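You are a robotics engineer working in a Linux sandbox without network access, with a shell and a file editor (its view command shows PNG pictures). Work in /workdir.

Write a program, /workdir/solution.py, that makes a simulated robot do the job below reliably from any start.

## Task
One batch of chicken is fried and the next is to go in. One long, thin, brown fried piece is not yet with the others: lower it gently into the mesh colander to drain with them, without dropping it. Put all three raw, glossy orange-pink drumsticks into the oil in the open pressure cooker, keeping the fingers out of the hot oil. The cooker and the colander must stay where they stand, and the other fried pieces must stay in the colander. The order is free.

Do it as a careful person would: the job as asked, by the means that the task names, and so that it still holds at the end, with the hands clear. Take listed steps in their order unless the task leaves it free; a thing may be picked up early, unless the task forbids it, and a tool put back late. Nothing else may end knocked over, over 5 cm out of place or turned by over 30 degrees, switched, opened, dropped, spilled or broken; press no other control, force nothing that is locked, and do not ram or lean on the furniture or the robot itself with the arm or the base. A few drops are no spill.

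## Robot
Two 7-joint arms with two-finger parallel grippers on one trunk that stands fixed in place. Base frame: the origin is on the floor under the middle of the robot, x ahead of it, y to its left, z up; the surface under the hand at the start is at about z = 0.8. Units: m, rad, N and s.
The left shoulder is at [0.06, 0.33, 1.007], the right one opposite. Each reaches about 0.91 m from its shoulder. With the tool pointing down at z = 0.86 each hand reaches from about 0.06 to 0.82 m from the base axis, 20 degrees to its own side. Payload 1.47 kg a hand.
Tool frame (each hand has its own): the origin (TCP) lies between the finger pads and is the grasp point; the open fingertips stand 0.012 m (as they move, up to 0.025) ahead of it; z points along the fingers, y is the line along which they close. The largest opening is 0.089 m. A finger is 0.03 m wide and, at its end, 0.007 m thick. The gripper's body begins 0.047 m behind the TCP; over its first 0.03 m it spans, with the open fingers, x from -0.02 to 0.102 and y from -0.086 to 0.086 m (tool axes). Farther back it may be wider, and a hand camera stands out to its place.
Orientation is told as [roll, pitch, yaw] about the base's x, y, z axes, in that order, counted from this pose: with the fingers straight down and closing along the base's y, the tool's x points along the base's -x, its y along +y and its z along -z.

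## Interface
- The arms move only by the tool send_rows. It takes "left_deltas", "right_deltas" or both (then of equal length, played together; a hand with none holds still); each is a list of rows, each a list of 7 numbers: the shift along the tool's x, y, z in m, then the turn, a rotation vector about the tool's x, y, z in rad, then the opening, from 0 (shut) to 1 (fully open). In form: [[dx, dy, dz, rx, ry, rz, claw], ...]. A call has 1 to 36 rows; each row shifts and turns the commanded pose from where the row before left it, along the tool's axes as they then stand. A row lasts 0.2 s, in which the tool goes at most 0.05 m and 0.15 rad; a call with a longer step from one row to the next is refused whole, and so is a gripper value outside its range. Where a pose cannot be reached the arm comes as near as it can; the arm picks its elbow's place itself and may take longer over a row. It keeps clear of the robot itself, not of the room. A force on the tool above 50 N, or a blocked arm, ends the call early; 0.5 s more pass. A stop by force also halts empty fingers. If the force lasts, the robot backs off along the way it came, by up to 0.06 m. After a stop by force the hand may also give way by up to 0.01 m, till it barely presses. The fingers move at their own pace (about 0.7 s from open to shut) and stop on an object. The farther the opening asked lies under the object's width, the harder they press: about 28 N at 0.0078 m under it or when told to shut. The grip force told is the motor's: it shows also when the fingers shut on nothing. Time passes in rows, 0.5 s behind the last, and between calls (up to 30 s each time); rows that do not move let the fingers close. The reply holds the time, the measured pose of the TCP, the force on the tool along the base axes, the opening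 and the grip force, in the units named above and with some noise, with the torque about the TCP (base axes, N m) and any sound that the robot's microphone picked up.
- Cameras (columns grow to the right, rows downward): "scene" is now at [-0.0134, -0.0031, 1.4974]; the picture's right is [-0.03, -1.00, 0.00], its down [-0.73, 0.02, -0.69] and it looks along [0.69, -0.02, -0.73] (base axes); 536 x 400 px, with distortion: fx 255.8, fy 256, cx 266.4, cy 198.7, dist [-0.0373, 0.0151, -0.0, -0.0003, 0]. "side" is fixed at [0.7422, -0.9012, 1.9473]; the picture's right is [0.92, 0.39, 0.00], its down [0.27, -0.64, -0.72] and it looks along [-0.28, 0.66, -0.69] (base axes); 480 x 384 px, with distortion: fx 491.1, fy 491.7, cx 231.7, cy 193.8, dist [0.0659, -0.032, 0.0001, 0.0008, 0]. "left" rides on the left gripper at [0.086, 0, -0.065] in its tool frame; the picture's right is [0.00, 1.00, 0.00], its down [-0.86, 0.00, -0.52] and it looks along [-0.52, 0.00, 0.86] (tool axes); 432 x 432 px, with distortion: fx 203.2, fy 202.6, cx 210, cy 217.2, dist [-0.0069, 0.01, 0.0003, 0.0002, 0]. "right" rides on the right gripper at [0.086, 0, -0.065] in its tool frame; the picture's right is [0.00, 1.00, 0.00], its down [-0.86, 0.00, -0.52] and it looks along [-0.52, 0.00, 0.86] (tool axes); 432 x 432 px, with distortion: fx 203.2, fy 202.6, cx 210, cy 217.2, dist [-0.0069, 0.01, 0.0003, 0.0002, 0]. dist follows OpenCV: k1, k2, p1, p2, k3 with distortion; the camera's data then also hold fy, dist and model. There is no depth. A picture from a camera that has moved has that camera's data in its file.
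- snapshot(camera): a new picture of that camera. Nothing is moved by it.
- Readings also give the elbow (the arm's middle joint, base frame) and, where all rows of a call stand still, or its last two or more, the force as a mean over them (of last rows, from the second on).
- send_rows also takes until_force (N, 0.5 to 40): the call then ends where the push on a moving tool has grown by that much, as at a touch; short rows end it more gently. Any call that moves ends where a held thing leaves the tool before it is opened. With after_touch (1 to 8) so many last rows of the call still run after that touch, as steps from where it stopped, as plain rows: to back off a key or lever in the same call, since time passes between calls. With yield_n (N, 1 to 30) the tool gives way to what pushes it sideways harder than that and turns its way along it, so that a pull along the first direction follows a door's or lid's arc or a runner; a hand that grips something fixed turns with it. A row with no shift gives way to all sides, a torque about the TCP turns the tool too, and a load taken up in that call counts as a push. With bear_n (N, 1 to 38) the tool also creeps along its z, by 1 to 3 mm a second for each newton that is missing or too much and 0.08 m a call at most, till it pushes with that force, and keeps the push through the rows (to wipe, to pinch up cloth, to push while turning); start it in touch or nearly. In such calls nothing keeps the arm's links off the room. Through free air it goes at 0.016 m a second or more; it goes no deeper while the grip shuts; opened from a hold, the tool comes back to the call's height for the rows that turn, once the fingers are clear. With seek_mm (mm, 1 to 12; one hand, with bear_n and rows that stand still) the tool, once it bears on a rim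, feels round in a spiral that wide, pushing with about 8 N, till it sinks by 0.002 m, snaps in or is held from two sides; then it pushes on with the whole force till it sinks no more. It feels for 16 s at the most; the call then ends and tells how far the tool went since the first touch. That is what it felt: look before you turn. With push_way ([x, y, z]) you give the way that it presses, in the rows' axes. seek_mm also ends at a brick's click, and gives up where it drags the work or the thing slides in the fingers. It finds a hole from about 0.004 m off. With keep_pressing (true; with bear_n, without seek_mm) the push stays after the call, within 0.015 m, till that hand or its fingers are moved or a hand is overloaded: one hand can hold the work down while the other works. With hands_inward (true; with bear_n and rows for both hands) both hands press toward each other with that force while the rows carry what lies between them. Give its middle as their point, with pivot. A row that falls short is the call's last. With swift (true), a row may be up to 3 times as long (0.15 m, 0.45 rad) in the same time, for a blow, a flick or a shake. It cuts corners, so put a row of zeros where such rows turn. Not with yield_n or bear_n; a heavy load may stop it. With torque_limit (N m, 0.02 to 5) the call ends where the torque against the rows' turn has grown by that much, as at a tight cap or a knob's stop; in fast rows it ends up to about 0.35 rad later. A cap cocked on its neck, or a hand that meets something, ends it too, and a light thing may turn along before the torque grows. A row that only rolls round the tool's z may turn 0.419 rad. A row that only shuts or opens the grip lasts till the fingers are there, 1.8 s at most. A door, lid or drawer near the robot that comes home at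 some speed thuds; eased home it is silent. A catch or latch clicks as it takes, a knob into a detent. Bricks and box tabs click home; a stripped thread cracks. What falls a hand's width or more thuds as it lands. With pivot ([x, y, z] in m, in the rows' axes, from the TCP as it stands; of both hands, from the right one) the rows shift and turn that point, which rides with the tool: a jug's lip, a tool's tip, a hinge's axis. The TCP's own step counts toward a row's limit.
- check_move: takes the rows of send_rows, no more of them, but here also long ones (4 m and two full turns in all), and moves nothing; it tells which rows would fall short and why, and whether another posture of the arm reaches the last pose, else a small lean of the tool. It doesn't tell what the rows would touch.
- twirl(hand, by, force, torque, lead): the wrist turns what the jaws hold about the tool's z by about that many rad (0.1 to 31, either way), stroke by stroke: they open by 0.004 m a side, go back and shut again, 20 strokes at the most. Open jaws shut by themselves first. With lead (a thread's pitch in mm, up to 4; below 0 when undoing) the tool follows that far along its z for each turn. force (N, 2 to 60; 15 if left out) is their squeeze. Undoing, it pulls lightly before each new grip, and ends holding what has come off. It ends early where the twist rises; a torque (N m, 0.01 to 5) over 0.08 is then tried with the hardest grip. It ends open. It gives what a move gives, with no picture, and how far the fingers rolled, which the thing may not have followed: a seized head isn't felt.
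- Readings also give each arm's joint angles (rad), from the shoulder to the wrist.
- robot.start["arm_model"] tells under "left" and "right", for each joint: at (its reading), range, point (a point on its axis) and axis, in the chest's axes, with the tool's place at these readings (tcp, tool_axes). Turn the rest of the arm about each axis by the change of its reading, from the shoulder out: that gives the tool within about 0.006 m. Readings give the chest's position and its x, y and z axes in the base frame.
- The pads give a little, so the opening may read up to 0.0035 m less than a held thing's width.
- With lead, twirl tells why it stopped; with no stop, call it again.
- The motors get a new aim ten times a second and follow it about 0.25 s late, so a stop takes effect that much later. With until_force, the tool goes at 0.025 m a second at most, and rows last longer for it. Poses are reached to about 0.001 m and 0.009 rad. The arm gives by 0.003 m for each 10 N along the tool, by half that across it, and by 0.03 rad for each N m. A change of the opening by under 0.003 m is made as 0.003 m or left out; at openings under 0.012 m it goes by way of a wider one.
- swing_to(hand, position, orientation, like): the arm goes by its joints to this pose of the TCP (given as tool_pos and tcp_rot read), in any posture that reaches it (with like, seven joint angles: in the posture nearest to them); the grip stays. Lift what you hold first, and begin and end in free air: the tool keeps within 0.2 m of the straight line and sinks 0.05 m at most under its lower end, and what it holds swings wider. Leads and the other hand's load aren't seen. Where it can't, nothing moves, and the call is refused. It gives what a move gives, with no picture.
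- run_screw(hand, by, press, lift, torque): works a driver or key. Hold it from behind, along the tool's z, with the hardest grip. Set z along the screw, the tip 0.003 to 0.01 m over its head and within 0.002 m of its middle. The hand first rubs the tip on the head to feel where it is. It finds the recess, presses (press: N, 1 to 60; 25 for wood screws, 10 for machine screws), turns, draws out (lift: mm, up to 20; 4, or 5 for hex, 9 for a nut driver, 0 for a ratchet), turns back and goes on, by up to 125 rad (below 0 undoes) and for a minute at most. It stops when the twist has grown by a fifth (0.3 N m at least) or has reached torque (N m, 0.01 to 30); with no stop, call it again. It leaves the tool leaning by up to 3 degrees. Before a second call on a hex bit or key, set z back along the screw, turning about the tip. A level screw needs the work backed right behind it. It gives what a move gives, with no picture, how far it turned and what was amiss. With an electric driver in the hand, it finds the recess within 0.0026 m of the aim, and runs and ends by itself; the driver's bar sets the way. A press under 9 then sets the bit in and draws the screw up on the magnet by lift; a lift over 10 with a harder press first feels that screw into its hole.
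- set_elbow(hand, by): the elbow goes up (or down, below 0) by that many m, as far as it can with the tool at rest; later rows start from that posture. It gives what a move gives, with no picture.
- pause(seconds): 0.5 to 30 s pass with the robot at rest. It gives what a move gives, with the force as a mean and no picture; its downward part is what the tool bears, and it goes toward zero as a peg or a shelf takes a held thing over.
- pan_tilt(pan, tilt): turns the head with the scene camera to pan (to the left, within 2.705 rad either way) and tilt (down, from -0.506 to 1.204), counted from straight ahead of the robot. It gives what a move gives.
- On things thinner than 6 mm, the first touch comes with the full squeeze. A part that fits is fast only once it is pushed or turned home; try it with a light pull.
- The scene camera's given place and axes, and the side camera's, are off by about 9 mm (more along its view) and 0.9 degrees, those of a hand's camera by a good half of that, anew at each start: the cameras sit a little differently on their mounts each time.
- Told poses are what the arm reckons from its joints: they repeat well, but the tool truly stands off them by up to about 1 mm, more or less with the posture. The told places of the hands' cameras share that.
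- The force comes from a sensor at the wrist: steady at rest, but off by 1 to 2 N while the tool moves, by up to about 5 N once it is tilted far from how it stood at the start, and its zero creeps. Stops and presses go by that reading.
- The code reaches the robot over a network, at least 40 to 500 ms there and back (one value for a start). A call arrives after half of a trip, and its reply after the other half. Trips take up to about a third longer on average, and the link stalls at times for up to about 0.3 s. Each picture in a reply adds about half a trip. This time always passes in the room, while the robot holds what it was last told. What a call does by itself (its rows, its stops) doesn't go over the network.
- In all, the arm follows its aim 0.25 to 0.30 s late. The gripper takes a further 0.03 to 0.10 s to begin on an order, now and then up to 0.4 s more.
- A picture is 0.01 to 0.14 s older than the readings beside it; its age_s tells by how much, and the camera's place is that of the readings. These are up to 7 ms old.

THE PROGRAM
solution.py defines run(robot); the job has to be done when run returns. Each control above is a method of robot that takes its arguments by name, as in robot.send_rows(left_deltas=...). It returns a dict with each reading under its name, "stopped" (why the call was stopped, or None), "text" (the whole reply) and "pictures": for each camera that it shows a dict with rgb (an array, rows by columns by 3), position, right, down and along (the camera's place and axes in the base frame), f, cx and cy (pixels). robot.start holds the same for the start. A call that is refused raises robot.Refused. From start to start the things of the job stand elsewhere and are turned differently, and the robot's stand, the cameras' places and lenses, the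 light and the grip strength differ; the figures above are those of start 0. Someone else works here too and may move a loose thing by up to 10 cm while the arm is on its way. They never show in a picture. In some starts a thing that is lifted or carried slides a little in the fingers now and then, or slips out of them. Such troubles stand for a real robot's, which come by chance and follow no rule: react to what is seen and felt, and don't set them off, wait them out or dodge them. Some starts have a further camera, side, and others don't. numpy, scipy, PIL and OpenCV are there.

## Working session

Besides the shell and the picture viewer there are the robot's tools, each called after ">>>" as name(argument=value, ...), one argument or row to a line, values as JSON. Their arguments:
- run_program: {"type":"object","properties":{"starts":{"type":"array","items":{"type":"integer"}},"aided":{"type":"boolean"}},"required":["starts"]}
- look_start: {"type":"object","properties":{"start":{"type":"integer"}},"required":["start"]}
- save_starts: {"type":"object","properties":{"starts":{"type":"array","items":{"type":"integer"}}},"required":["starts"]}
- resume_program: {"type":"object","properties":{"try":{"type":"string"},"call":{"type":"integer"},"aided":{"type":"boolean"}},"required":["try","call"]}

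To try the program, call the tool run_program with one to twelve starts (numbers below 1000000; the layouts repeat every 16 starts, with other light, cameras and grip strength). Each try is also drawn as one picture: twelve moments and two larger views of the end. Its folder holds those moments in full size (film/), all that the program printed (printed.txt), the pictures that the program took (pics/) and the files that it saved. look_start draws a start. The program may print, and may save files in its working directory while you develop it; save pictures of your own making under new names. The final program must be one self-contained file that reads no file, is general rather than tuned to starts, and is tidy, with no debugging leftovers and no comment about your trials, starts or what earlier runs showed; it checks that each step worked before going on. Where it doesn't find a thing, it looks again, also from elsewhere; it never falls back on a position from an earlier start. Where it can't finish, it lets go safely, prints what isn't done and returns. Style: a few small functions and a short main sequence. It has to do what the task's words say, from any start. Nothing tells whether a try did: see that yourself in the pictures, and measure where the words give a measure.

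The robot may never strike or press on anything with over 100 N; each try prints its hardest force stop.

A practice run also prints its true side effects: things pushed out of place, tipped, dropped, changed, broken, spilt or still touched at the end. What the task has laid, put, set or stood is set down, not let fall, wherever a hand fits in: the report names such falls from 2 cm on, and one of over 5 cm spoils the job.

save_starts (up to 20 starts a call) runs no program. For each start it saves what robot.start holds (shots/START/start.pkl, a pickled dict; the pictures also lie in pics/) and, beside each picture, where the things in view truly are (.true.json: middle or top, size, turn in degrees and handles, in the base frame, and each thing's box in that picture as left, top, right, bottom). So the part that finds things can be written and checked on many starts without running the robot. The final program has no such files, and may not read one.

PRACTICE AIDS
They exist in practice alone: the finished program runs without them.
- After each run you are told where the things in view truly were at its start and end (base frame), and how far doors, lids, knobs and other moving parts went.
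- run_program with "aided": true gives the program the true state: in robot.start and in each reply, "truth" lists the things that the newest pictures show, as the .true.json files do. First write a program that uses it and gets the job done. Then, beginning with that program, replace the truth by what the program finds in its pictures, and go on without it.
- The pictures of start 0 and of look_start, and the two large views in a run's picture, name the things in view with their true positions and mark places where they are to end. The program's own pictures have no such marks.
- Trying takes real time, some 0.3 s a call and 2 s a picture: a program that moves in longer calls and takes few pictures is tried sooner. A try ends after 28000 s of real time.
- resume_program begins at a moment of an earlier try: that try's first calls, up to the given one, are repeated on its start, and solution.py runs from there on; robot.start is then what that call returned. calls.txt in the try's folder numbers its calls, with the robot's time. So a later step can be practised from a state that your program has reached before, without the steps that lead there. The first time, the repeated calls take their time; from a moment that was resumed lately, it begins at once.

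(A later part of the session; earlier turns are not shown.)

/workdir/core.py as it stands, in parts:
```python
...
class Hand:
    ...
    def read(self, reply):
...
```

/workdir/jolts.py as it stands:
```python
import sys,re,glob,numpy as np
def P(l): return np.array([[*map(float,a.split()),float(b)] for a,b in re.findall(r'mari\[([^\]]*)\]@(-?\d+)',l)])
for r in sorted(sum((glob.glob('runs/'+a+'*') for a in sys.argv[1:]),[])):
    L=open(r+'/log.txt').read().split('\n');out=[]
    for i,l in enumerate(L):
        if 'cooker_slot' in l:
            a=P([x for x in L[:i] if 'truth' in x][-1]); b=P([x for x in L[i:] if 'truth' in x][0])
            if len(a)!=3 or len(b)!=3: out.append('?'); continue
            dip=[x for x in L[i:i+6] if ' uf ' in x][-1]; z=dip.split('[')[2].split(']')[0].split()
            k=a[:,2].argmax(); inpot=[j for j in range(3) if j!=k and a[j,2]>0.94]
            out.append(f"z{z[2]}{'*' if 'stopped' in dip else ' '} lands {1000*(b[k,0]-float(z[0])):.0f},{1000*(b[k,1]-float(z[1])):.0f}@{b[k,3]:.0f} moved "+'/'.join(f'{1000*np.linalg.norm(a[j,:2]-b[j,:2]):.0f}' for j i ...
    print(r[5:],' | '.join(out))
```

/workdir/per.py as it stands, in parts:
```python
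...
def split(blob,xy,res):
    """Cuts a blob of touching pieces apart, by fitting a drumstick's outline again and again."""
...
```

```bash
cd /workdir; python jolts.py 036; for d in runs/036_*; do echo -n "$(basename $d): "; awk '/take -> None/{printf "%s | ", last} /gap/{for(i=1;i<=NF;i++) if($i=="gap") last=$3" "$(i+1)" "$(i+2)} /MISHAP/{printf "MISHAP | "}' $d/log.txt; echo; done; grep -h -A3 cooker_slot runs/036_start3029/log.txt runs/036_start4005/log.txt runs/036_start3018/log.txt | grep -E "cooker_slot| uf " | cut -c1-150
```

```text
036_start212 z1.006  lands -14,21@-3 moved  | z1.008  lands -10,-9@10 moved 0 | z1.002  lands -21,3@-3 moved 0/0
036_start3018 z1.006  lands -10,-1@-16 moved  | z1.007  lands -8,-13@13 moved 0 | z1.002* lands -23,6@2 moved 1/0
036_start3029 z1.007  lands -9,27@-1 moved  | z1.007  lands -6,-16@11 moved 0 | z1.001  lands -24,3@3 moved 0/0
036_start4002 z1.006  lands -9,16@-2 moved  | z1.007  lands -7,-10@11 moved 0 | z1.002* lands -22,2@-5 moved 0/0
036_start4004 z1.006  lands -7,15@0 moved  | z1.008  lands -9,-10@12 moved 0 | z1.004* lands -9,-1@-5 moved 1/1
036_start4005 z1.006  lands -1,13@-16 moved  | z1.007  lands -12,-12@-7 moved 1 | z1.003* lands -19,8@-11 moved 0/0
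036_start4008 z1.006  lands -19,16@-1 moved  | z1.006  lands -9,-16@10 moved 0 | z1.003* lands -16,7@-5 moved 0/1
036_start4009 z1.006  lands -6,17@-1 moved  | z1.007  lands -8,-14@13 moved 0 | z1.003* lands -19,5@-5 moved 0/0
036_start212: l 0.0204 26.8 | l 0.02 26.1 | l 0.0215 26.2 | r 0.0333 6.1 | 
036_start3018: l 0.0208 19.9 | l 0.0212 20.2 | l 0.0468 10.2 | l 0.0208 19.7 | r 0.0332 8.3 | 
036_start3029: l 0.0203 25.9 | l 0.0207 23.6 | l 0.0441 11.1 | l 0.0207 23.0 | r 0.0335 6.1 | 
036_start4002: l 0.0225 26.3 | l 0.0201 25.3 | l 0.0213 26.8 | r 0.0336 4.0 | 
036_start4004: l 0.0213 24.4 | l 0.02 23.6 | l 0.0213 25.1 | r 0.0333 6.5 | 
036_start4005: l 0.0203 24.0 | l 0.0209 24.3 | l 0.0445 11.2 | l 0.0212 26.1 | r 0.0331 8.9 | 
036_start4008: l 0.0209 25.9 | l 0.0209 26.3 | l 0.0451 10.9 | l 0.0205 26.6 | r 0.0332 6.3 | 
036_start4009: l 0.0218 26.8 | l 0.0203 26.1 | l 0.0203 23.7 | r 0.0335 9.5 | 
[43 63s] cooker_slot -> [0.015 0.042 1.007 0.    0.55  0.42 ] 
[45 72s]   l 30 uf [0.685 0.332 1.007] [-0.47  0.53  3.01] gap 0.0203 26.4 F [-0.2  0.4 -1.1] j7 0.632  
[74 115s] cooker_slot -> [ 0.021 -0.039  1.007  0.15   0.607 -0.333] 
[76 124s]   l 30 uf [0.692 0.251 1.007] [ 0.47  0.54 -2.86] gap 0.0207 23.9 F [-0.1  0.4 -0.8] j7 -0.278  
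[131 209s] cooker_slot -> [0.04  0.006 0.999 0.    0.55  0.06 ] 
[133 218s]   l 31 uf [0.71  0.296 1.001] [-0.07  0.56  3.12] gap 0.0207 22.8 F [0.4 0.4 0.8] j7 0.279  
[42 76s] cooker_slot -> [0.015 0.042 1.007 0.    0.55  0.42 ] 
[44 86s]   l 30 uf [0.688 0.332 1.006] [-0.46  0.53  3.01] gap 0.0203 23.3 F [1. 0. 1.] j7 0.634  
[73 136s] cooker_slot -> [ 0.009 -0.044  1.007 -0.15   0.481 -0.497] 
[75 147s]   l 30 uf [0.683 0.245 1.007] [0.47 0.53 3.12] gap 0.0209 24.4 F [ 0.2 -0.6 -1.2] j7 -0.649  
[129 249s] cooker_slot -> [ 0.038 -0.012  0.998 -0.3    0.525 -0.163] 
[131 259s]   l 32 uf [0.712 0.278 1.003] [0.   0.55 2.84] gap 0.0212 25.7 F [-0.2 -0.4  0.4] j7 -0.283 stopped in row 32 (left hand): the force on the
[43 66s] cooker_slot -> [0.015 0.042 1.007 0.    0.55  0.42 ] 
[45 75s]   l 30 uf [0.69  0.331 1.006] [-0.46  0.53  3.02] gap 0.0208 20.1 F [ 0.3  0.1 -0.7] j7 0.585  
[73 122s] cooker_slot -> [ 0.015 -0.042  1.007  0.     0.55  -0.42 ] 
[75 132s]   l 30 uf [0.689 0.247 1.007] [ 0.47  0.53 -3.  ] gap 0.0212 20.0 F [ 0.5  0.2 -0.7] j7 -0.517  
[124 212s] cooker_slot -> [ 0.015 -0.006  0.999  0.     0.55  -0.06 ] 
[126 220s]   l 31 uf [0.689 0.285 1.002] [ 0.07  0.55 -3.13] gap 0.0208 19.8 F [-0.2 -0.1 -0.7] j7 -0.079 stopped in row 31 (left hand): the force on 
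```

View /workdir/runs/036_start3029/film.png

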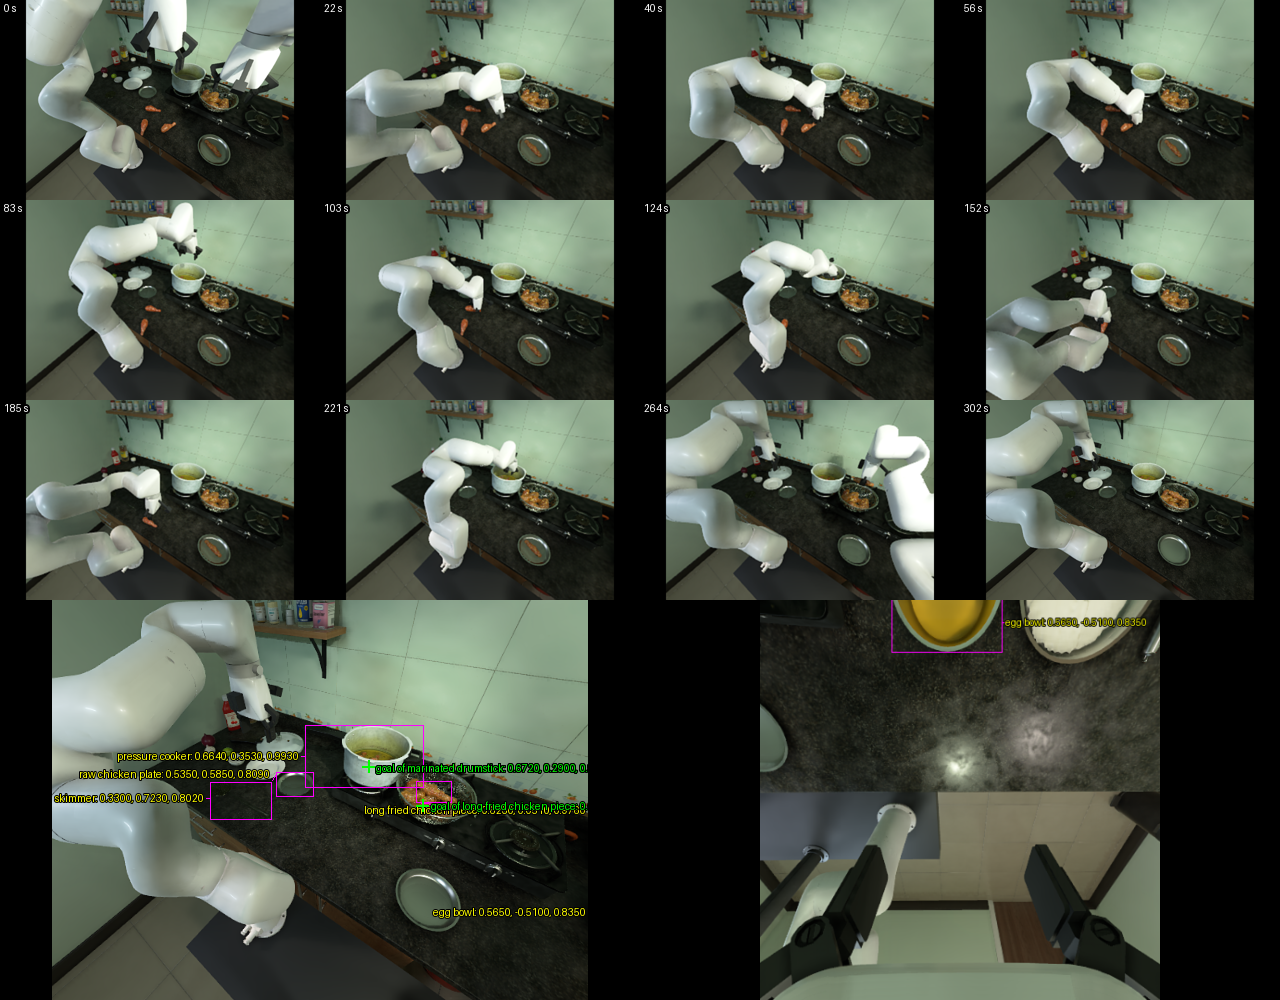

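```bash
cd /workdir && python -m pyflakes core.py 2>&1 | head; awk 'length>120{print FILENAME": "FNR": "length}' core.py; python - <<'EOF'
import ast,re
s=open('/workdir/core.py').read(); t=ast.parse(s)
names=[n.name for n in ast.walk(t) if isinstance(n,(ast.FunctionDef,ast.ClassDef))]+[n.id for a in t.body if isinstance(a,ast.Assign) for x in a.targets for n in ast.walk(x) if isinstance(n,ast.Name)]
print('used once only:',[n for n in names if len(re.findall(r'\b'+n+r'\b',s))<2])
print('longest:',sorted(((n.end_lineno-n.lineno+1,n.name) for n in ast.walk(t) if isinstance(n,ast.FunctionDef)),reverse=True)[:5], len(s.split('\n')))
print([w for w in ('open(','truth','trial','debug','LOG','savez','imwrite') if w in s])
EOF
cp core.py core_v5.py; cp core.py solution.py; sed -n '/^def take/,/^# ---.*putting/p' solution.py
```

```text
python3.13: No module named pyflakes
used once only: ['run', '__init__']
longest: [(22, 'fit_mount'), (18, 'find_pieces'), (18, 'cooker_slot'), (18, 'as_piece'), (14, 'take')] 690
[]
def take(hand, grip):
    """Lifts the piece. If the fingers are stopped early twice at one place, it lies on something higher."""
    hold, pose = grip.hold, grip.pose
    again = hand.grip is not None and length(hand.grip.pose[:2] - pose[:2]) < 0.01
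    hand.grip, hand.opening = grip, hold.width + SLACK
    hand.move(*hand.route(drawn_back(pose)), drawn_back(pose, pose[2] + 0.055))
    if hand.lower(pose, force=4) > (0.022 if again else 0.004):
        raise Mishap('the fingers met something on their way down')
    hand.pinch(hold.force)
    if not hand.holds() or abs(hand.gap - hold.width) > 0.008:
        hand.set_opening(hold.width + SLACK)
        raise Mishap('the fingers did not close on the piece as planned')
    hand.move(drawn_back(pose), step=0.025)
    check_hold(hand)


def pick_up(hand, kind, kitchen):
    """Takes a piece of this kind off the counter; tells whether there was one."""
    pieces = survey(hand, kind, kitchen)
    if pieces:
        grip = best_grip(hand, [piece for piece in pieces if piece.kind == kind], pieces, kitchen)
        take(hand, aim(hand, grip, kitchen))
    return bool(pieces)


def settle(hand, z):
    """Lowers the held piece till it lies. One that hangs from the fingers touches early: an arc lays it flat."""
    early = hand.lower(at_height(hand.pose, z - 0.005), force=3) - 0.01
    if early > 0.01:
        arc = [hand.pose + early * np.r_[1.15 * np.sin(angle) * unit(hand.pose[3]), np.cos(angle) - 1, 0, 0, 0]
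               for angle in np.linspace(0.2, np.pi / 2, 8)]
        hand.send(hand.rows(arc, 0.005, 0.14), until_force=12)


def let_go(hand, clear_z):
    hand.set_opening(hand.gap + 0.018)
    hand.move(at_height(hand.pose, hand.pose[2] + 0.03), step=0.015)
    hand.move(at_height(hand.pose, clear_z))


def lay_down(hand):
    """Sets the held piece down along the lane, on a free spot where it is easy to take."""
    grip = hand.grip
    spots = grid((LANE_X - 0.01, grip.pose[1]), (0.04, 0.2), 0.02).reshape(-1, 2)
    aside = abs(spots[:, 1] - 0.2 * hand.sign)
    spots = spots[aside < max(0.2, abs(grip.pose[1] - 0.2 * hand.sign) + 0.01)]
    cost = length(spots - grip.pose[:2])
    for piece in grip.others:
        cost += 10 * np.maximum(0, (0.15 if piece.kind == 'raw' else 0.18) - length(spots - piece.xy))
    pose = turned(np.r_[spots[cost.argmin()], grip.pose[2:]], np.copysign(np.pi / 2, np.sin(grip.pose[3])))
    hand.travel(at_height(pose, CARRY_Z))
    settle(hand, pose[2])
    let_go(hand, CARRY_Z)


def recover(hand):
    """Rises into free air, and lays down whatever the hand still holds."""
    rim = COOKER_RIM if hand.side == 'left' else COLANDER_RIM
    if hand.pose[0] > 0.5 and hand.pose[2] < rim + 0.09:
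        hand.move(at_height(hand.pose, rim + 0.11))
    elif hand.pose[2] < CARRY_Z - 0.01:
        hand.move(drawn_back(hand.pose))
    if hand.holds():
        lay_down(hand)


# ---------------------------------------------------------------- putting it in its place
```

>>> run_program(
  starts=[52000,52001,52002,52003,52004,52005,52006,52007],
)

```text
start 52000: the program ran to its end; ended at 370 s after 194 calls; force stops 0; side effects: marinated drumstick was let fall 2 cm into its place; picture: runs/037_start52000/film.png
truly, at the start (base frame, m): long fried chicken piece middle [0.351, -0.329, 0.819], turned -90.0 degrees; colander top [0.609, 0.048, 0.916], turned -90.0 degrees; marinated drumstick middle [0.399, -0.093, 0.822], turned -21.0 degrees; cooker top [0.672, 0.29, 0.935], turned -83.0 degrees; marinated drumstick middle [0.27, 0.252, 0.82], turned 49.0 degrees; marinated drumstick middle [0.4, 0.108, 0.82], turned -56.0 degrees; fried drumstick middle [0.565, 0.038, 0.936], turned -90.0 degrees; fried thigh middle [0.615, -0.011, 0.938], turned -90.0 degrees; middle burner knob middle [0.517, -0.03, 0.858], turned to -0.0 degrees (shut 0.0, open 170.0); mesh colander middle [0.609, 0.048, 0.945], turned -90.0 degrees
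truly, at the end (base frame, m): long fried chicken piece middle [0.622, 0.052, 0.976], turned 113.0 degrees; colander top [0.609, 0.048, 0.916], turned -90.0 degrees; marinated drumstick middle [0.693, 0.291, 0.957], turned -5.0 degrees; cooker top [0.672, 0.29, 0.935], turned -83.0 degrees; marinated drumstick middle [0.676, 0.345, 0.955], turned -2.0 degrees; marinated drumstick middle [0.682, 0.236, 0.955], turned 13.0 degrees; egg bowl middle [0.565, -0.51, 0.835], turned -90.0 degrees; steel plate middle [0.35, -0.334, 0.811], turned -90.0 degrees; pressure cooker middle [0.664, 0.353, 0.993], turned -83.0 degrees; raw chicken plate middle [0.535, 0.585, 0.809], turned -90.0 degrees
truly, parts that move: middle burner knob turns from 0 (shut) to 170 (open) degrees: -0 at the start, -0 to -0 on the way, -0 at the end; right burner knob turns from 0 (shut) to 170 (open) degrees: -0 at the start, -0 to -0 on the way, -0 at the end; left burner knob turns from 0 (shut) to 170 (open) degrees: -0 at the start, -0 to -0 on the way, -0 at the end
All drumsticks are in the oil.
The fried piece is in the colander.

start 52001: the program ran to its end; ended at 264 s after 148 calls; force stops 0; side effects: marinated drumstick was let fall 2 cm into its place; marinated drumstick was let fall 2 cm into its place; picture: runs/037_start52001/film.png
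truly, at the start (base frame, m): long fried chicken piece middle [0.351, -0.264, 0.819], turned -90.0 degrees; colander top [0.609, 0.048, 0.916], turned -90.0 degrees; marinated drumstick middle [0.253, 0.324, 0.822], turned -38.0 degrees; cooker top [0.672, 0.29, 0.935], turned -83.0 degrees; marinated drumstick middle [0.412, 0.106, 0.82], turned -130.0 degrees; marinated drumstick middle [0.357, -0.051, 0.82], turned 157.0 degrees; fried drumstick middle [0.565, 0.038, 0.936], turned -90.0 degrees; fried thigh middle [0.615, -0.011, 0.938], turned -90.0 degrees; right burner knob middle [0.511, -0.193, 0.858], turned to -0.0 degrees (shut 0.0, open 170.0); mesh colander middle [0.609, 0.048, 0.945], turned -90.0 degrees; middle burner knob middle [0.517, -0.03, 0.858], turned to -0.0 degrees (shut 0.0, open 170.0); pan support middle [0.632, -0.239, 0.912], turned -94.0 degrees; fried thigh middle [0.594, 0.105, 0.943], turned -90.0 degrees; fried drumstick middle [0.631, 0.047, 0.938], turned -90.0 degrees
truly, at the end (base frame, m): long fried chicken piece middle [0.622, 0.053, 0.976], turned 111.0 degrees; colander top [0.609, 0.048, 0.916], turned -90.0 degrees; marinated drumstick middle [0.67, 0.349, 0.957], turned -6.0 degrees; cooker top [0.672, 0.29, 0.935], turned -83.0 degrees; marinated drumstick middle [0.662, 0.292, 0.955], turned 5.0 degrees; marinated drumstick middle [0.683, 0.24, 0.955], turned 10.0 degrees; egg bowl middle [0.565, -0.51, 0.835], turned -90.0 degrees; pressure cooker middle [0.664, 0.353, 0.993], turned -83.0 degrees; raw chicken plate middle [0.535, 0.585, 0.809], turned -90.0 degrees
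truly, parts that move: right burner knob turns from 0 (shut) to 170 (open) degrees: -0 at the start, -0 to -0 on the way, -0 at the end; middle burner knob turns from 0 (shut) to 170 (open) degrees: -0 at the start, -0 to -0 on the way, -0 at the end; left burner knob turns from 0 (shut) to 170 (open) degrees: -0 at the start, -0 to -0 on the way, -0 at the end
All drumsticks are in the oil.
The fried piece is in the colander.

start 52002: the program ran to its end; ended at 302 s after 148 calls; force stops 0; side effects: marinated drumstick was let fall 2 cm into its place; marinated drumstick was let fall 2 cm into its place; picture: runs/037_start52002/film.png
truly, at the start (base frame, m): long fried chicken piece middle [0.351, -0.311, 0.819], turned -90.0 degrees; colander top [0.609, -0.052, 0.916], turned -90.0 degrees; marinated drumstick middle [0.381, 0.352, 0.822], turned -106.0 degrees; marinated drumstick middle [0.299, 0.079, 0.82], turned -112.0 degrees; marinated drumstick middle [0.323, -0.062, 0.82], turned 173.0 degrees; fried drumstick middle [0.565, -0.062, 0.936], turned -90.0 degrees; mesh colander middle [0.609, -0.052, 0.945], turned -90.0 degrees; fried thigh middle [0.594, 0.005, 0.943], turned -90.0 degrees; pressure cooker middle [0.664, 0.253, 0.993], turned -83.0 degrees; fried thigh middle [0.615, -0.111, 0.938], turned -90.0 degrees; middle burner knob middle [0.517, -0.13, 0.858], turned to -0.0 degrees (shut 0.0, open 170.0); fried drumstick middle [0.631, -0.053, 0.938], turned -90.0 degrees
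truly, at the end (base frame, m): long fried chicken piece middle [0.621, -0.05, 0.976], turned 107.0 degrees; colander top [0.609, -0.052, 0.916], turned -90.0 degrees; marinated drumstick middle [0.691, 0.199, 0.957], turned -6.0 degrees; cooker top [0.672, 0.19, 0.935], turned -83.0 degrees; marinated drumstick middle [0.677, 0.254, 0.955], turned -2.0 degrees; marinated drumstick middle [0.688, 0.14, 0.955], turned 12.0 degrees; skimmer middle [0.33, 0.623, 0.802], turned -90.0 degrees; raw chicken plate middle [0.535, 0.485, 0.809], turned -90.0 degrees; egg bowl middle [0.565, -0.61, 0.835], turned -90.0 degrees; steel plate middle [0.35, -0.316, 0.811], turned -90.0 degrees; right burner knob middle [0.511, -0.293, 0.858], turned to -0.0 degrees (shut 0.0, open 170.0); pan support middle [0.632, -0.339, 0.912], turned -94.0 degrees; serving plate middle [0.545, 0.672, 0.812], turned -90.0 degrees
truly, parts that move: middle burner knob turns from 0 (shut) to 170 (open) degrees: -0 at the start, -0 to -0 on the way, -0 at the end; right burner knob turns from 0 (shut) to 170 (open) degrees: -0 at the start, -0 to -0 on the way, -0 at the end; left burner knob turns from 0 (shut) to 170 (open) degrees: -0 at the start, -0 to -0 on the way, -0 at the end; left pan cupboard door turns from 0 (shut) to 108 (open) degrees: 0 at the start, 0 to 0 on the way, 0 at the end
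All drumsticks are in the oil.
The fried piece is in the colander.

start 52003: the program ran to its end; ended at 346 s after 173 calls; force stops 0; side effects: marinated drumstick was let fall 2 cm into its place; marinated drumstick was let fall 2 cm into its place; marinated drumstick was let fall 3 cm into its place; picture: runs/037_start52003/film.png
truly, at the start (base frame, m): long fried chicken piece middle [0.351, -0.158, 0.819], turned -90.0 degrees; colander top [0.609, -0.052, 0.916], turned -90.0 degrees; marinated drumstick middle [0.426, 0.198, 0.822], turned -1.0 degrees; cooker top [0.672, 0.19, 0.935], turned -83.0 degrees; marinated drumstick middle [0.308, 0.315, 0.82], turned -129.0 degrees; marinated drumstick middle [0.262, 0.126, 0.82], turned -179.0 degrees; fried drumstick middle [0.565, -0.062, 0.936], turned -90.0 degrees; fried thigh middle [0.594, 0.005, 0.943], turned -90.0 degrees; mesh colander middle [0.609, -0.052, 0.945], turned -90.0 degrees; fried thigh middle [0.615, -0.111, 0.938], turned -90.0 degrees; middle burner knob middle [0.517, -0.13, 0.858], turned to -0.0 degrees (shut 0.0, open 170.0); fried drumstick middle [0.631, -0.053, 0.938], turned -90.0 degrees
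truly, at the end (base frame, m): long fried chicken piece middle [0.618, -0.05, 0.975], turned 101.0 degrees; colander top [0.609, -0.052, 0.916], turned -90.0 degrees; marinated drumstick middle [0.667, 0.192, 0.957], turned -1.0 degrees; cooker top [0.672, 0.19, 0.935], turned -83.0 degrees; marinated drumstick middle [0.691, 0.136, 0.955], turned 17.0 degrees; marinated drumstick middle [0.679, 0.258, 0.955], turned -2.0 degrees; skimmer middle [0.33, 0.623, 0.802], turned -90.0 degrees; raw chicken plate middle [0.535, 0.485, 0.809], turned -90.0 degrees; egg bowl middle [0.565, -0.61, 0.835], turned -90.0 degrees; right burner knob middle [0.511, -0.293, 0.858], turned to -0.0 degrees (shut 0.0, open 170.0); pan support middle [0.632, -0.339, 0.912], turned -94.0 degrees; serving plate middle [0.545, 0.672, 0.812], turned -90.0 degrees
truly, parts that move: middle burner knob turns from 0 (shut) to 170 (open) degrees: -0 at the start, -0 to -0 on the way, -0 at the end; right burner knob turns from 0 (shut) to 170 (open) degrees: -0 at the start, -0 to -0 on the way, -0 at the end; left burner knob turns from 0 (shut) to 170 (open) degrees: -0 at the start, -0 to -0 on the way, -0 at the end; right pan cupboard door turns from 0 (shut) to 108 (open) degrees: 0 at the start, 0 to 0 on the way, 0 at the end; left pan cupboard door turns from 0 (shut) to 108 (open) degrees: 0 at the start, 0 to 0 on the way, 0 at the end
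All drumsticks are in the oil.
The fried piece is in the colander.

start 52004: the program ran to its end; ended at 254 s after 148 calls; force stops 0; side effects: marinated drumstick was let fall 2 cm into its place; marinated drumstick was let fall 2 cm into its place; marinated drumstick was let fall 2 cm into its place; picture: runs/037_start52004/film.png
truly, at the start (base frame, m): long fried chicken piece middle [0.351, -0.336, 0.819], turned -90.0 degrees; colander top [0.609, -0.002, 0.916], turned -90.0 degrees; marinated drumstick middle [0.341, 0.094, 0.822], turned 38.0 degrees; cooker top [0.672, 0.24, 0.935], turned -83.0 degrees; marinated drumstick middle [0.271, 0.309, 0.82], turned -87.0 degrees; marinated drumstick middle [0.307, -0.046, 0.82], turned 147.0 degrees; fried thigh middle [0.594, 0.055, 0.943], turned -90.0 degrees; fried drumstick middle [0.565, -0.012, 0.936], turned -90.0 degrees; small fried chicken piece middle [0.642, 0.073, 0.944], turned -89.0 degrees; pressure cooker middle [0.664, 0.303, 0.993], turned -83.0 degrees; mesh colander middle [0.609, -0.002, 0.945], turned -90.0 degrees; left burner knob middle [0.525, 0.15, 0.858], turned to -0.0 degrees (shut 0.0, open 170.0); fried drumstick middle [0.631, -0.003, 0.938], turned -90.0 degrees; fried thigh middle [0.615, -0.061, 0.938], turned -90.0 degrees; middle burner knob middle [0.517, -0.08, 0.858], turned to -0.0 degrees (shut 0.0, open 170.0); pan support middle [0.65, 0.239, 0.912], turned -87.0 degrees
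truly, at the end (base frame, m): long fried chicken piece middle [0.62, 0.001, 0.976], turned 103.0 degrees; colander top [0.609, -0.002, 0.916], turned -90.0 degrees; marinated drumstick middle [0.667, 0.239, 0.957], turned -8.0 degrees; cooker top [0.672, 0.24, 0.935], turned -83.0 degrees; marinated drumstick middle [0.678, 0.296, 0.955], turned -4.0 degrees; marinated drumstick middle [0.684, 0.186, 0.955], turned 9.0 degrees; steel plate middle [0.35, -0.341, 0.811], turned -90.0 degrees; egg bowl middle [0.565, -0.56, 0.835], turned -90.0 degrees; raw chicken plate middle [0.535, 0.535, 0.809], turned -90.0 degrees; skimmer middle [0.33, 0.673, 0.802], turned -90.0 degrees
truly, parts that move: left burner knob turns from 0 (shut) to 170 (open) degrees: -0 at the start, -0 to -0 on the way, -0 at the end; middle burner knob turns from 0 (shut) to 170 (open) degrees: -0 at the start, -0 to -0 on the way, -0 at the end; right burner knob turns from 0 (shut) to 170 (open) degrees: -0 at the start, -0 to -0 on the way, -0 at the end; left pan cupboard door turns from 0 (shut) to 108 (open) degrees: 0 at the start, 0 to 0 on the way, 0 at the end
All drumsticks are in the oil.
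The fried piece is in the colander.

start 52005: the program ran to its end; ended at 303 s after 179 calls; force stops 0; side effects: marinated drumstick was let fall 2 cm into its place; marinated drumstick was let fall 3 cm into its place; picture: runs/037_start52005/film.png
truly, at the start (base frame, m): long fried chicken piece middle [0.351, -0.051, 0.819], turned -90.0 degrees; colander top [0.609, 0.048, 0.916], turned -90.0 degrees; marinated drumstick middle [0.399, 0.421, 0.822], turned -66.0 degrees; cooker top [0.672, 0.29, 0.935], turned -83.0 degrees; marinated drumstick middle [0.238, 0.379, 0.82], turned -152.0 degrees; marinated drumstick middle [0.334, 0.245, 0.82], turned -23.0 degrees; fried drumstick middle [0.565, 0.038, 0.936], turned -90.0 degrees; mesh colander middle [0.609, 0.048, 0.945], turned -90.0 degrees; fried thigh middle [0.615, -0.011, 0.938], turned -90.0 degrees; fried thigh middle [0.594, 0.105, 0.943], turned -90.0 degrees; middle burner knob middle [0.517, -0.03, 0.858], turned to -0.0 degrees (shut 0.0, open 170.0); steel plate middle [0.35, -0.056, 0.811], turned -90.0 degrees; fried drumstick middle [0.631, 0.047, 0.938], turned -90.0 degrees
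truly, at the end (base frame, m): long fried chicken piece middle [0.621, 0.054, 0.976], turned 108.0 degrees; colander top [0.609, 0.048, 0.916], turned -90.0 degrees; marinated drumstick middle [0.69, 0.234, 0.957], turned 14.0 degrees; cooker top [0.672, 0.29, 0.935], turned -83.0 degrees; marinated drumstick middle [0.69, 0.298, 0.955], turned 2.0 degrees; marinated drumstick middle [0.684, 0.357, 0.955], turned -5.0 degrees; egg bowl middle [0.565, -0.51, 0.835], turned -90.0 degrees; pressure cooker middle [0.664, 0.353, 0.993], turned -83.0 degrees; raw chicken plate middle [0.535, 0.585, 0.809], turned -90.0 degrees
truly, parts that move: middle burner knob turns from 0 (shut) to 170 (open) degrees: -0 at the start, -0 to -0 on the way, -0 at the end; right burner knob turns from 0 (shut) to 170 (open) degrees: -0 at the start, -0 to -0 on the way, -0 at the end; left burner knob turns from 0 (shut) to 170 (open) degrees: -0 at the start, -0 to -0 on the way, -0 at the end; left pan cupboard door turns from 0 (shut) to 108 (open) degrees: 0 at the start, 0 to 0 on the way, 0 at the end
All drumsticks are in the oil.
The fried piece is in the colander.

start 52006: the program ran to its end; ended at 300 s after 171 calls; force stops 0; side effects: marinated drumstick was let fall 3 cm into its place; marinated drumstick was let fall 2 cm into its place; picture: runs/037_start52006/film.png
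truly, at the start (base frame, m): long fried chicken piece middle [0.351, -0.184, 0.819], turned -90.0 degrees; colander top [0.609, -0.052, 0.916], turned -90.0 degrees; marinated drumstick middle [0.428, 0.313, 0.822], turned -84.0 degrees; cooker top [0.672, 0.19, 0.935], turned -83.0 degrees; marinated drumstick middle [0.261, 0.3, 0.82], turned 32.0 degrees; marinated drumstick middle [0.351, 0.09, 0.82], turned -62.0 degrees; fried drumstick middle [0.565, -0.062, 0.936], turned -90.0 degrees; fried thigh middle [0.594, 0.005, 0.943], turned -90.0 degrees
truly, at the end (base frame, m): long fried chicken piece middle [0.624, -0.047, 0.975], turned 105.0 degrees; colander top [0.609, -0.052, 0.916], turned -90.0 degrees; marinated drumstick middle [0.666, 0.191, 0.957], turned -8.0 degrees; cooker top [0.672, 0.19, 0.935], turned -83.0 degrees; marinated drumstick middle [0.682, 0.252, 0.955], turned -3.0 degrees; marinated drumstick middle [0.686, 0.139, 0.955], turned 7.0 degrees; skimmer middle [0.33, 0.623, 0.802], turned -90.0 degrees; raw chicken plate middle [0.535, 0.485, 0.809], turned -90.0 degrees; egg bowl middle [0.565, -0.61, 0.835], turned -90.0 degrees; right burner knob middle [0.511, -0.293, 0.858], turned to -0.0 degrees (shut 0.0, open 170.0); pan support middle [0.632, -0.339, 0.912], turned -94.0 degrees; serving plate middle [0.545, 0.672, 0.812], turned -90.0 degrees
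truly, parts that move: middle burner knob turns from 0 (shut) to 170 (open) degrees: -0 at the start, -0 to -0 on the way, -0 at the end; right burner knob turns from 0 (shut) to 170 (open) degrees: -0 at the start, -0 to -0 on the way, -0 at the end; left burner knob turns from 0 (shut) to 170 (open) degrees: -0 at the start, -0 to -0 on the way, -0 at the end; left pan cupboard door turns from 0 (shut) to 108 (open) degrees: 0 at the start, 0 to 0 on the way, 0 at the end
All drumsticks are in the oil.
The fried piece is in the colander.

start 52007: the program ran to its end; ended at 263 s after 144 calls; force stops 0; side effects: marinated drumstick was let fall 2 cm into its place; marinated drumstick was let fall 2 cm into its place; picture: runs/037_start52007/film.png
truly, at the start (base frame, m): long fried chicken piece middle [0.351, -0.099, 0.819], turned -90.0 degrees; colander top [0.609, -0.052, 0.916], turned -90.0 degrees; marinated drumstick middle [0.421, 0.313, 0.822], turned -105.0 degrees; cooker top [0.672, 0.19, 0.935], turned -83.0 degrees; marinated drumstick middle [0.287, 0.321, 0.82], turned 29.0 degrees; marinated drumstick middle [0.387, 0.158, 0.82], turned 96.0 degrees; fried drumstick middle [0.565, -0.062, 0.936], turned -90.0 degrees; fried thigh middle [0.594, 0.005, 0.943], turned -90.0 degrees; mesh colander middle [0.609, -0.052, 0.945], turned -90.0 degrees; fried thigh middle [0.615, -0.111, 0.938], turned -90.0 degrees; middle burner knob middle [0.517, -0.13, 0.858], turned to -0.0 degrees (shut 0.0, open 170.0); steel plate middle [0.35, -0.104, 0.811], turned -90.0 degrees; pressure cooker middle [0.664, 0.253, 0.993], turned -83.0 degrees; fried drumstick middle [0.631, -0.053, 0.938], turned -90.0 degrees
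truly, at the end (base frame, m): long fried chicken piece middle [0.621, -0.05, 0.976], turned 111.0 degrees; colander top [0.609, -0.052, 0.916], turned -90.0 degrees; marinated drumstick middle [0.692, 0.191, 0.957], turned -5.0 degrees; cooker top [0.672, 0.19, 0.935], turned -83.0 degrees; marinated drumstick middle [0.681, 0.245, 0.955], turned -4.0 degrees; marinated drumstick middle [0.688, 0.137, 0.955], turned 9.0 degrees; skimmer middle [0.33, 0.623, 0.802], turned -90.0 degrees; raw chicken plate middle [0.535, 0.485, 0.809], turned -90.0 degrees; egg bowl middle [0.565, -0.61, 0.835], turned -90.0 degrees; right burner knob middle [0.511, -0.293, 0.858], turned to -0.0 degrees (shut 0.0, open 170.0); pan support middle [0.632, -0.339, 0.912], turned -94.0 degrees
truly, parts that move: middle burner knob turns from 0 (shut) to 170 (open) degrees: -0 at the start, -0 to -0 on the way, -0 at the end; right burner knob turns from 0 (shut) to 170 (open) degrees: -0 at the start, -0 to -0 on the way, -0 at the end; left burner knob turns from 0 (shut) to 170 (open) degrees: -0 at the start, -0 to -0 on the way, -0 at the end; left pan cupboard door turns from 0 (shut) to 108 (open) degrees: 0 at the start, 0 to 0 on the way, 0 at the end
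All drumsticks are in the oil.
The fried piece is in the colander.
```

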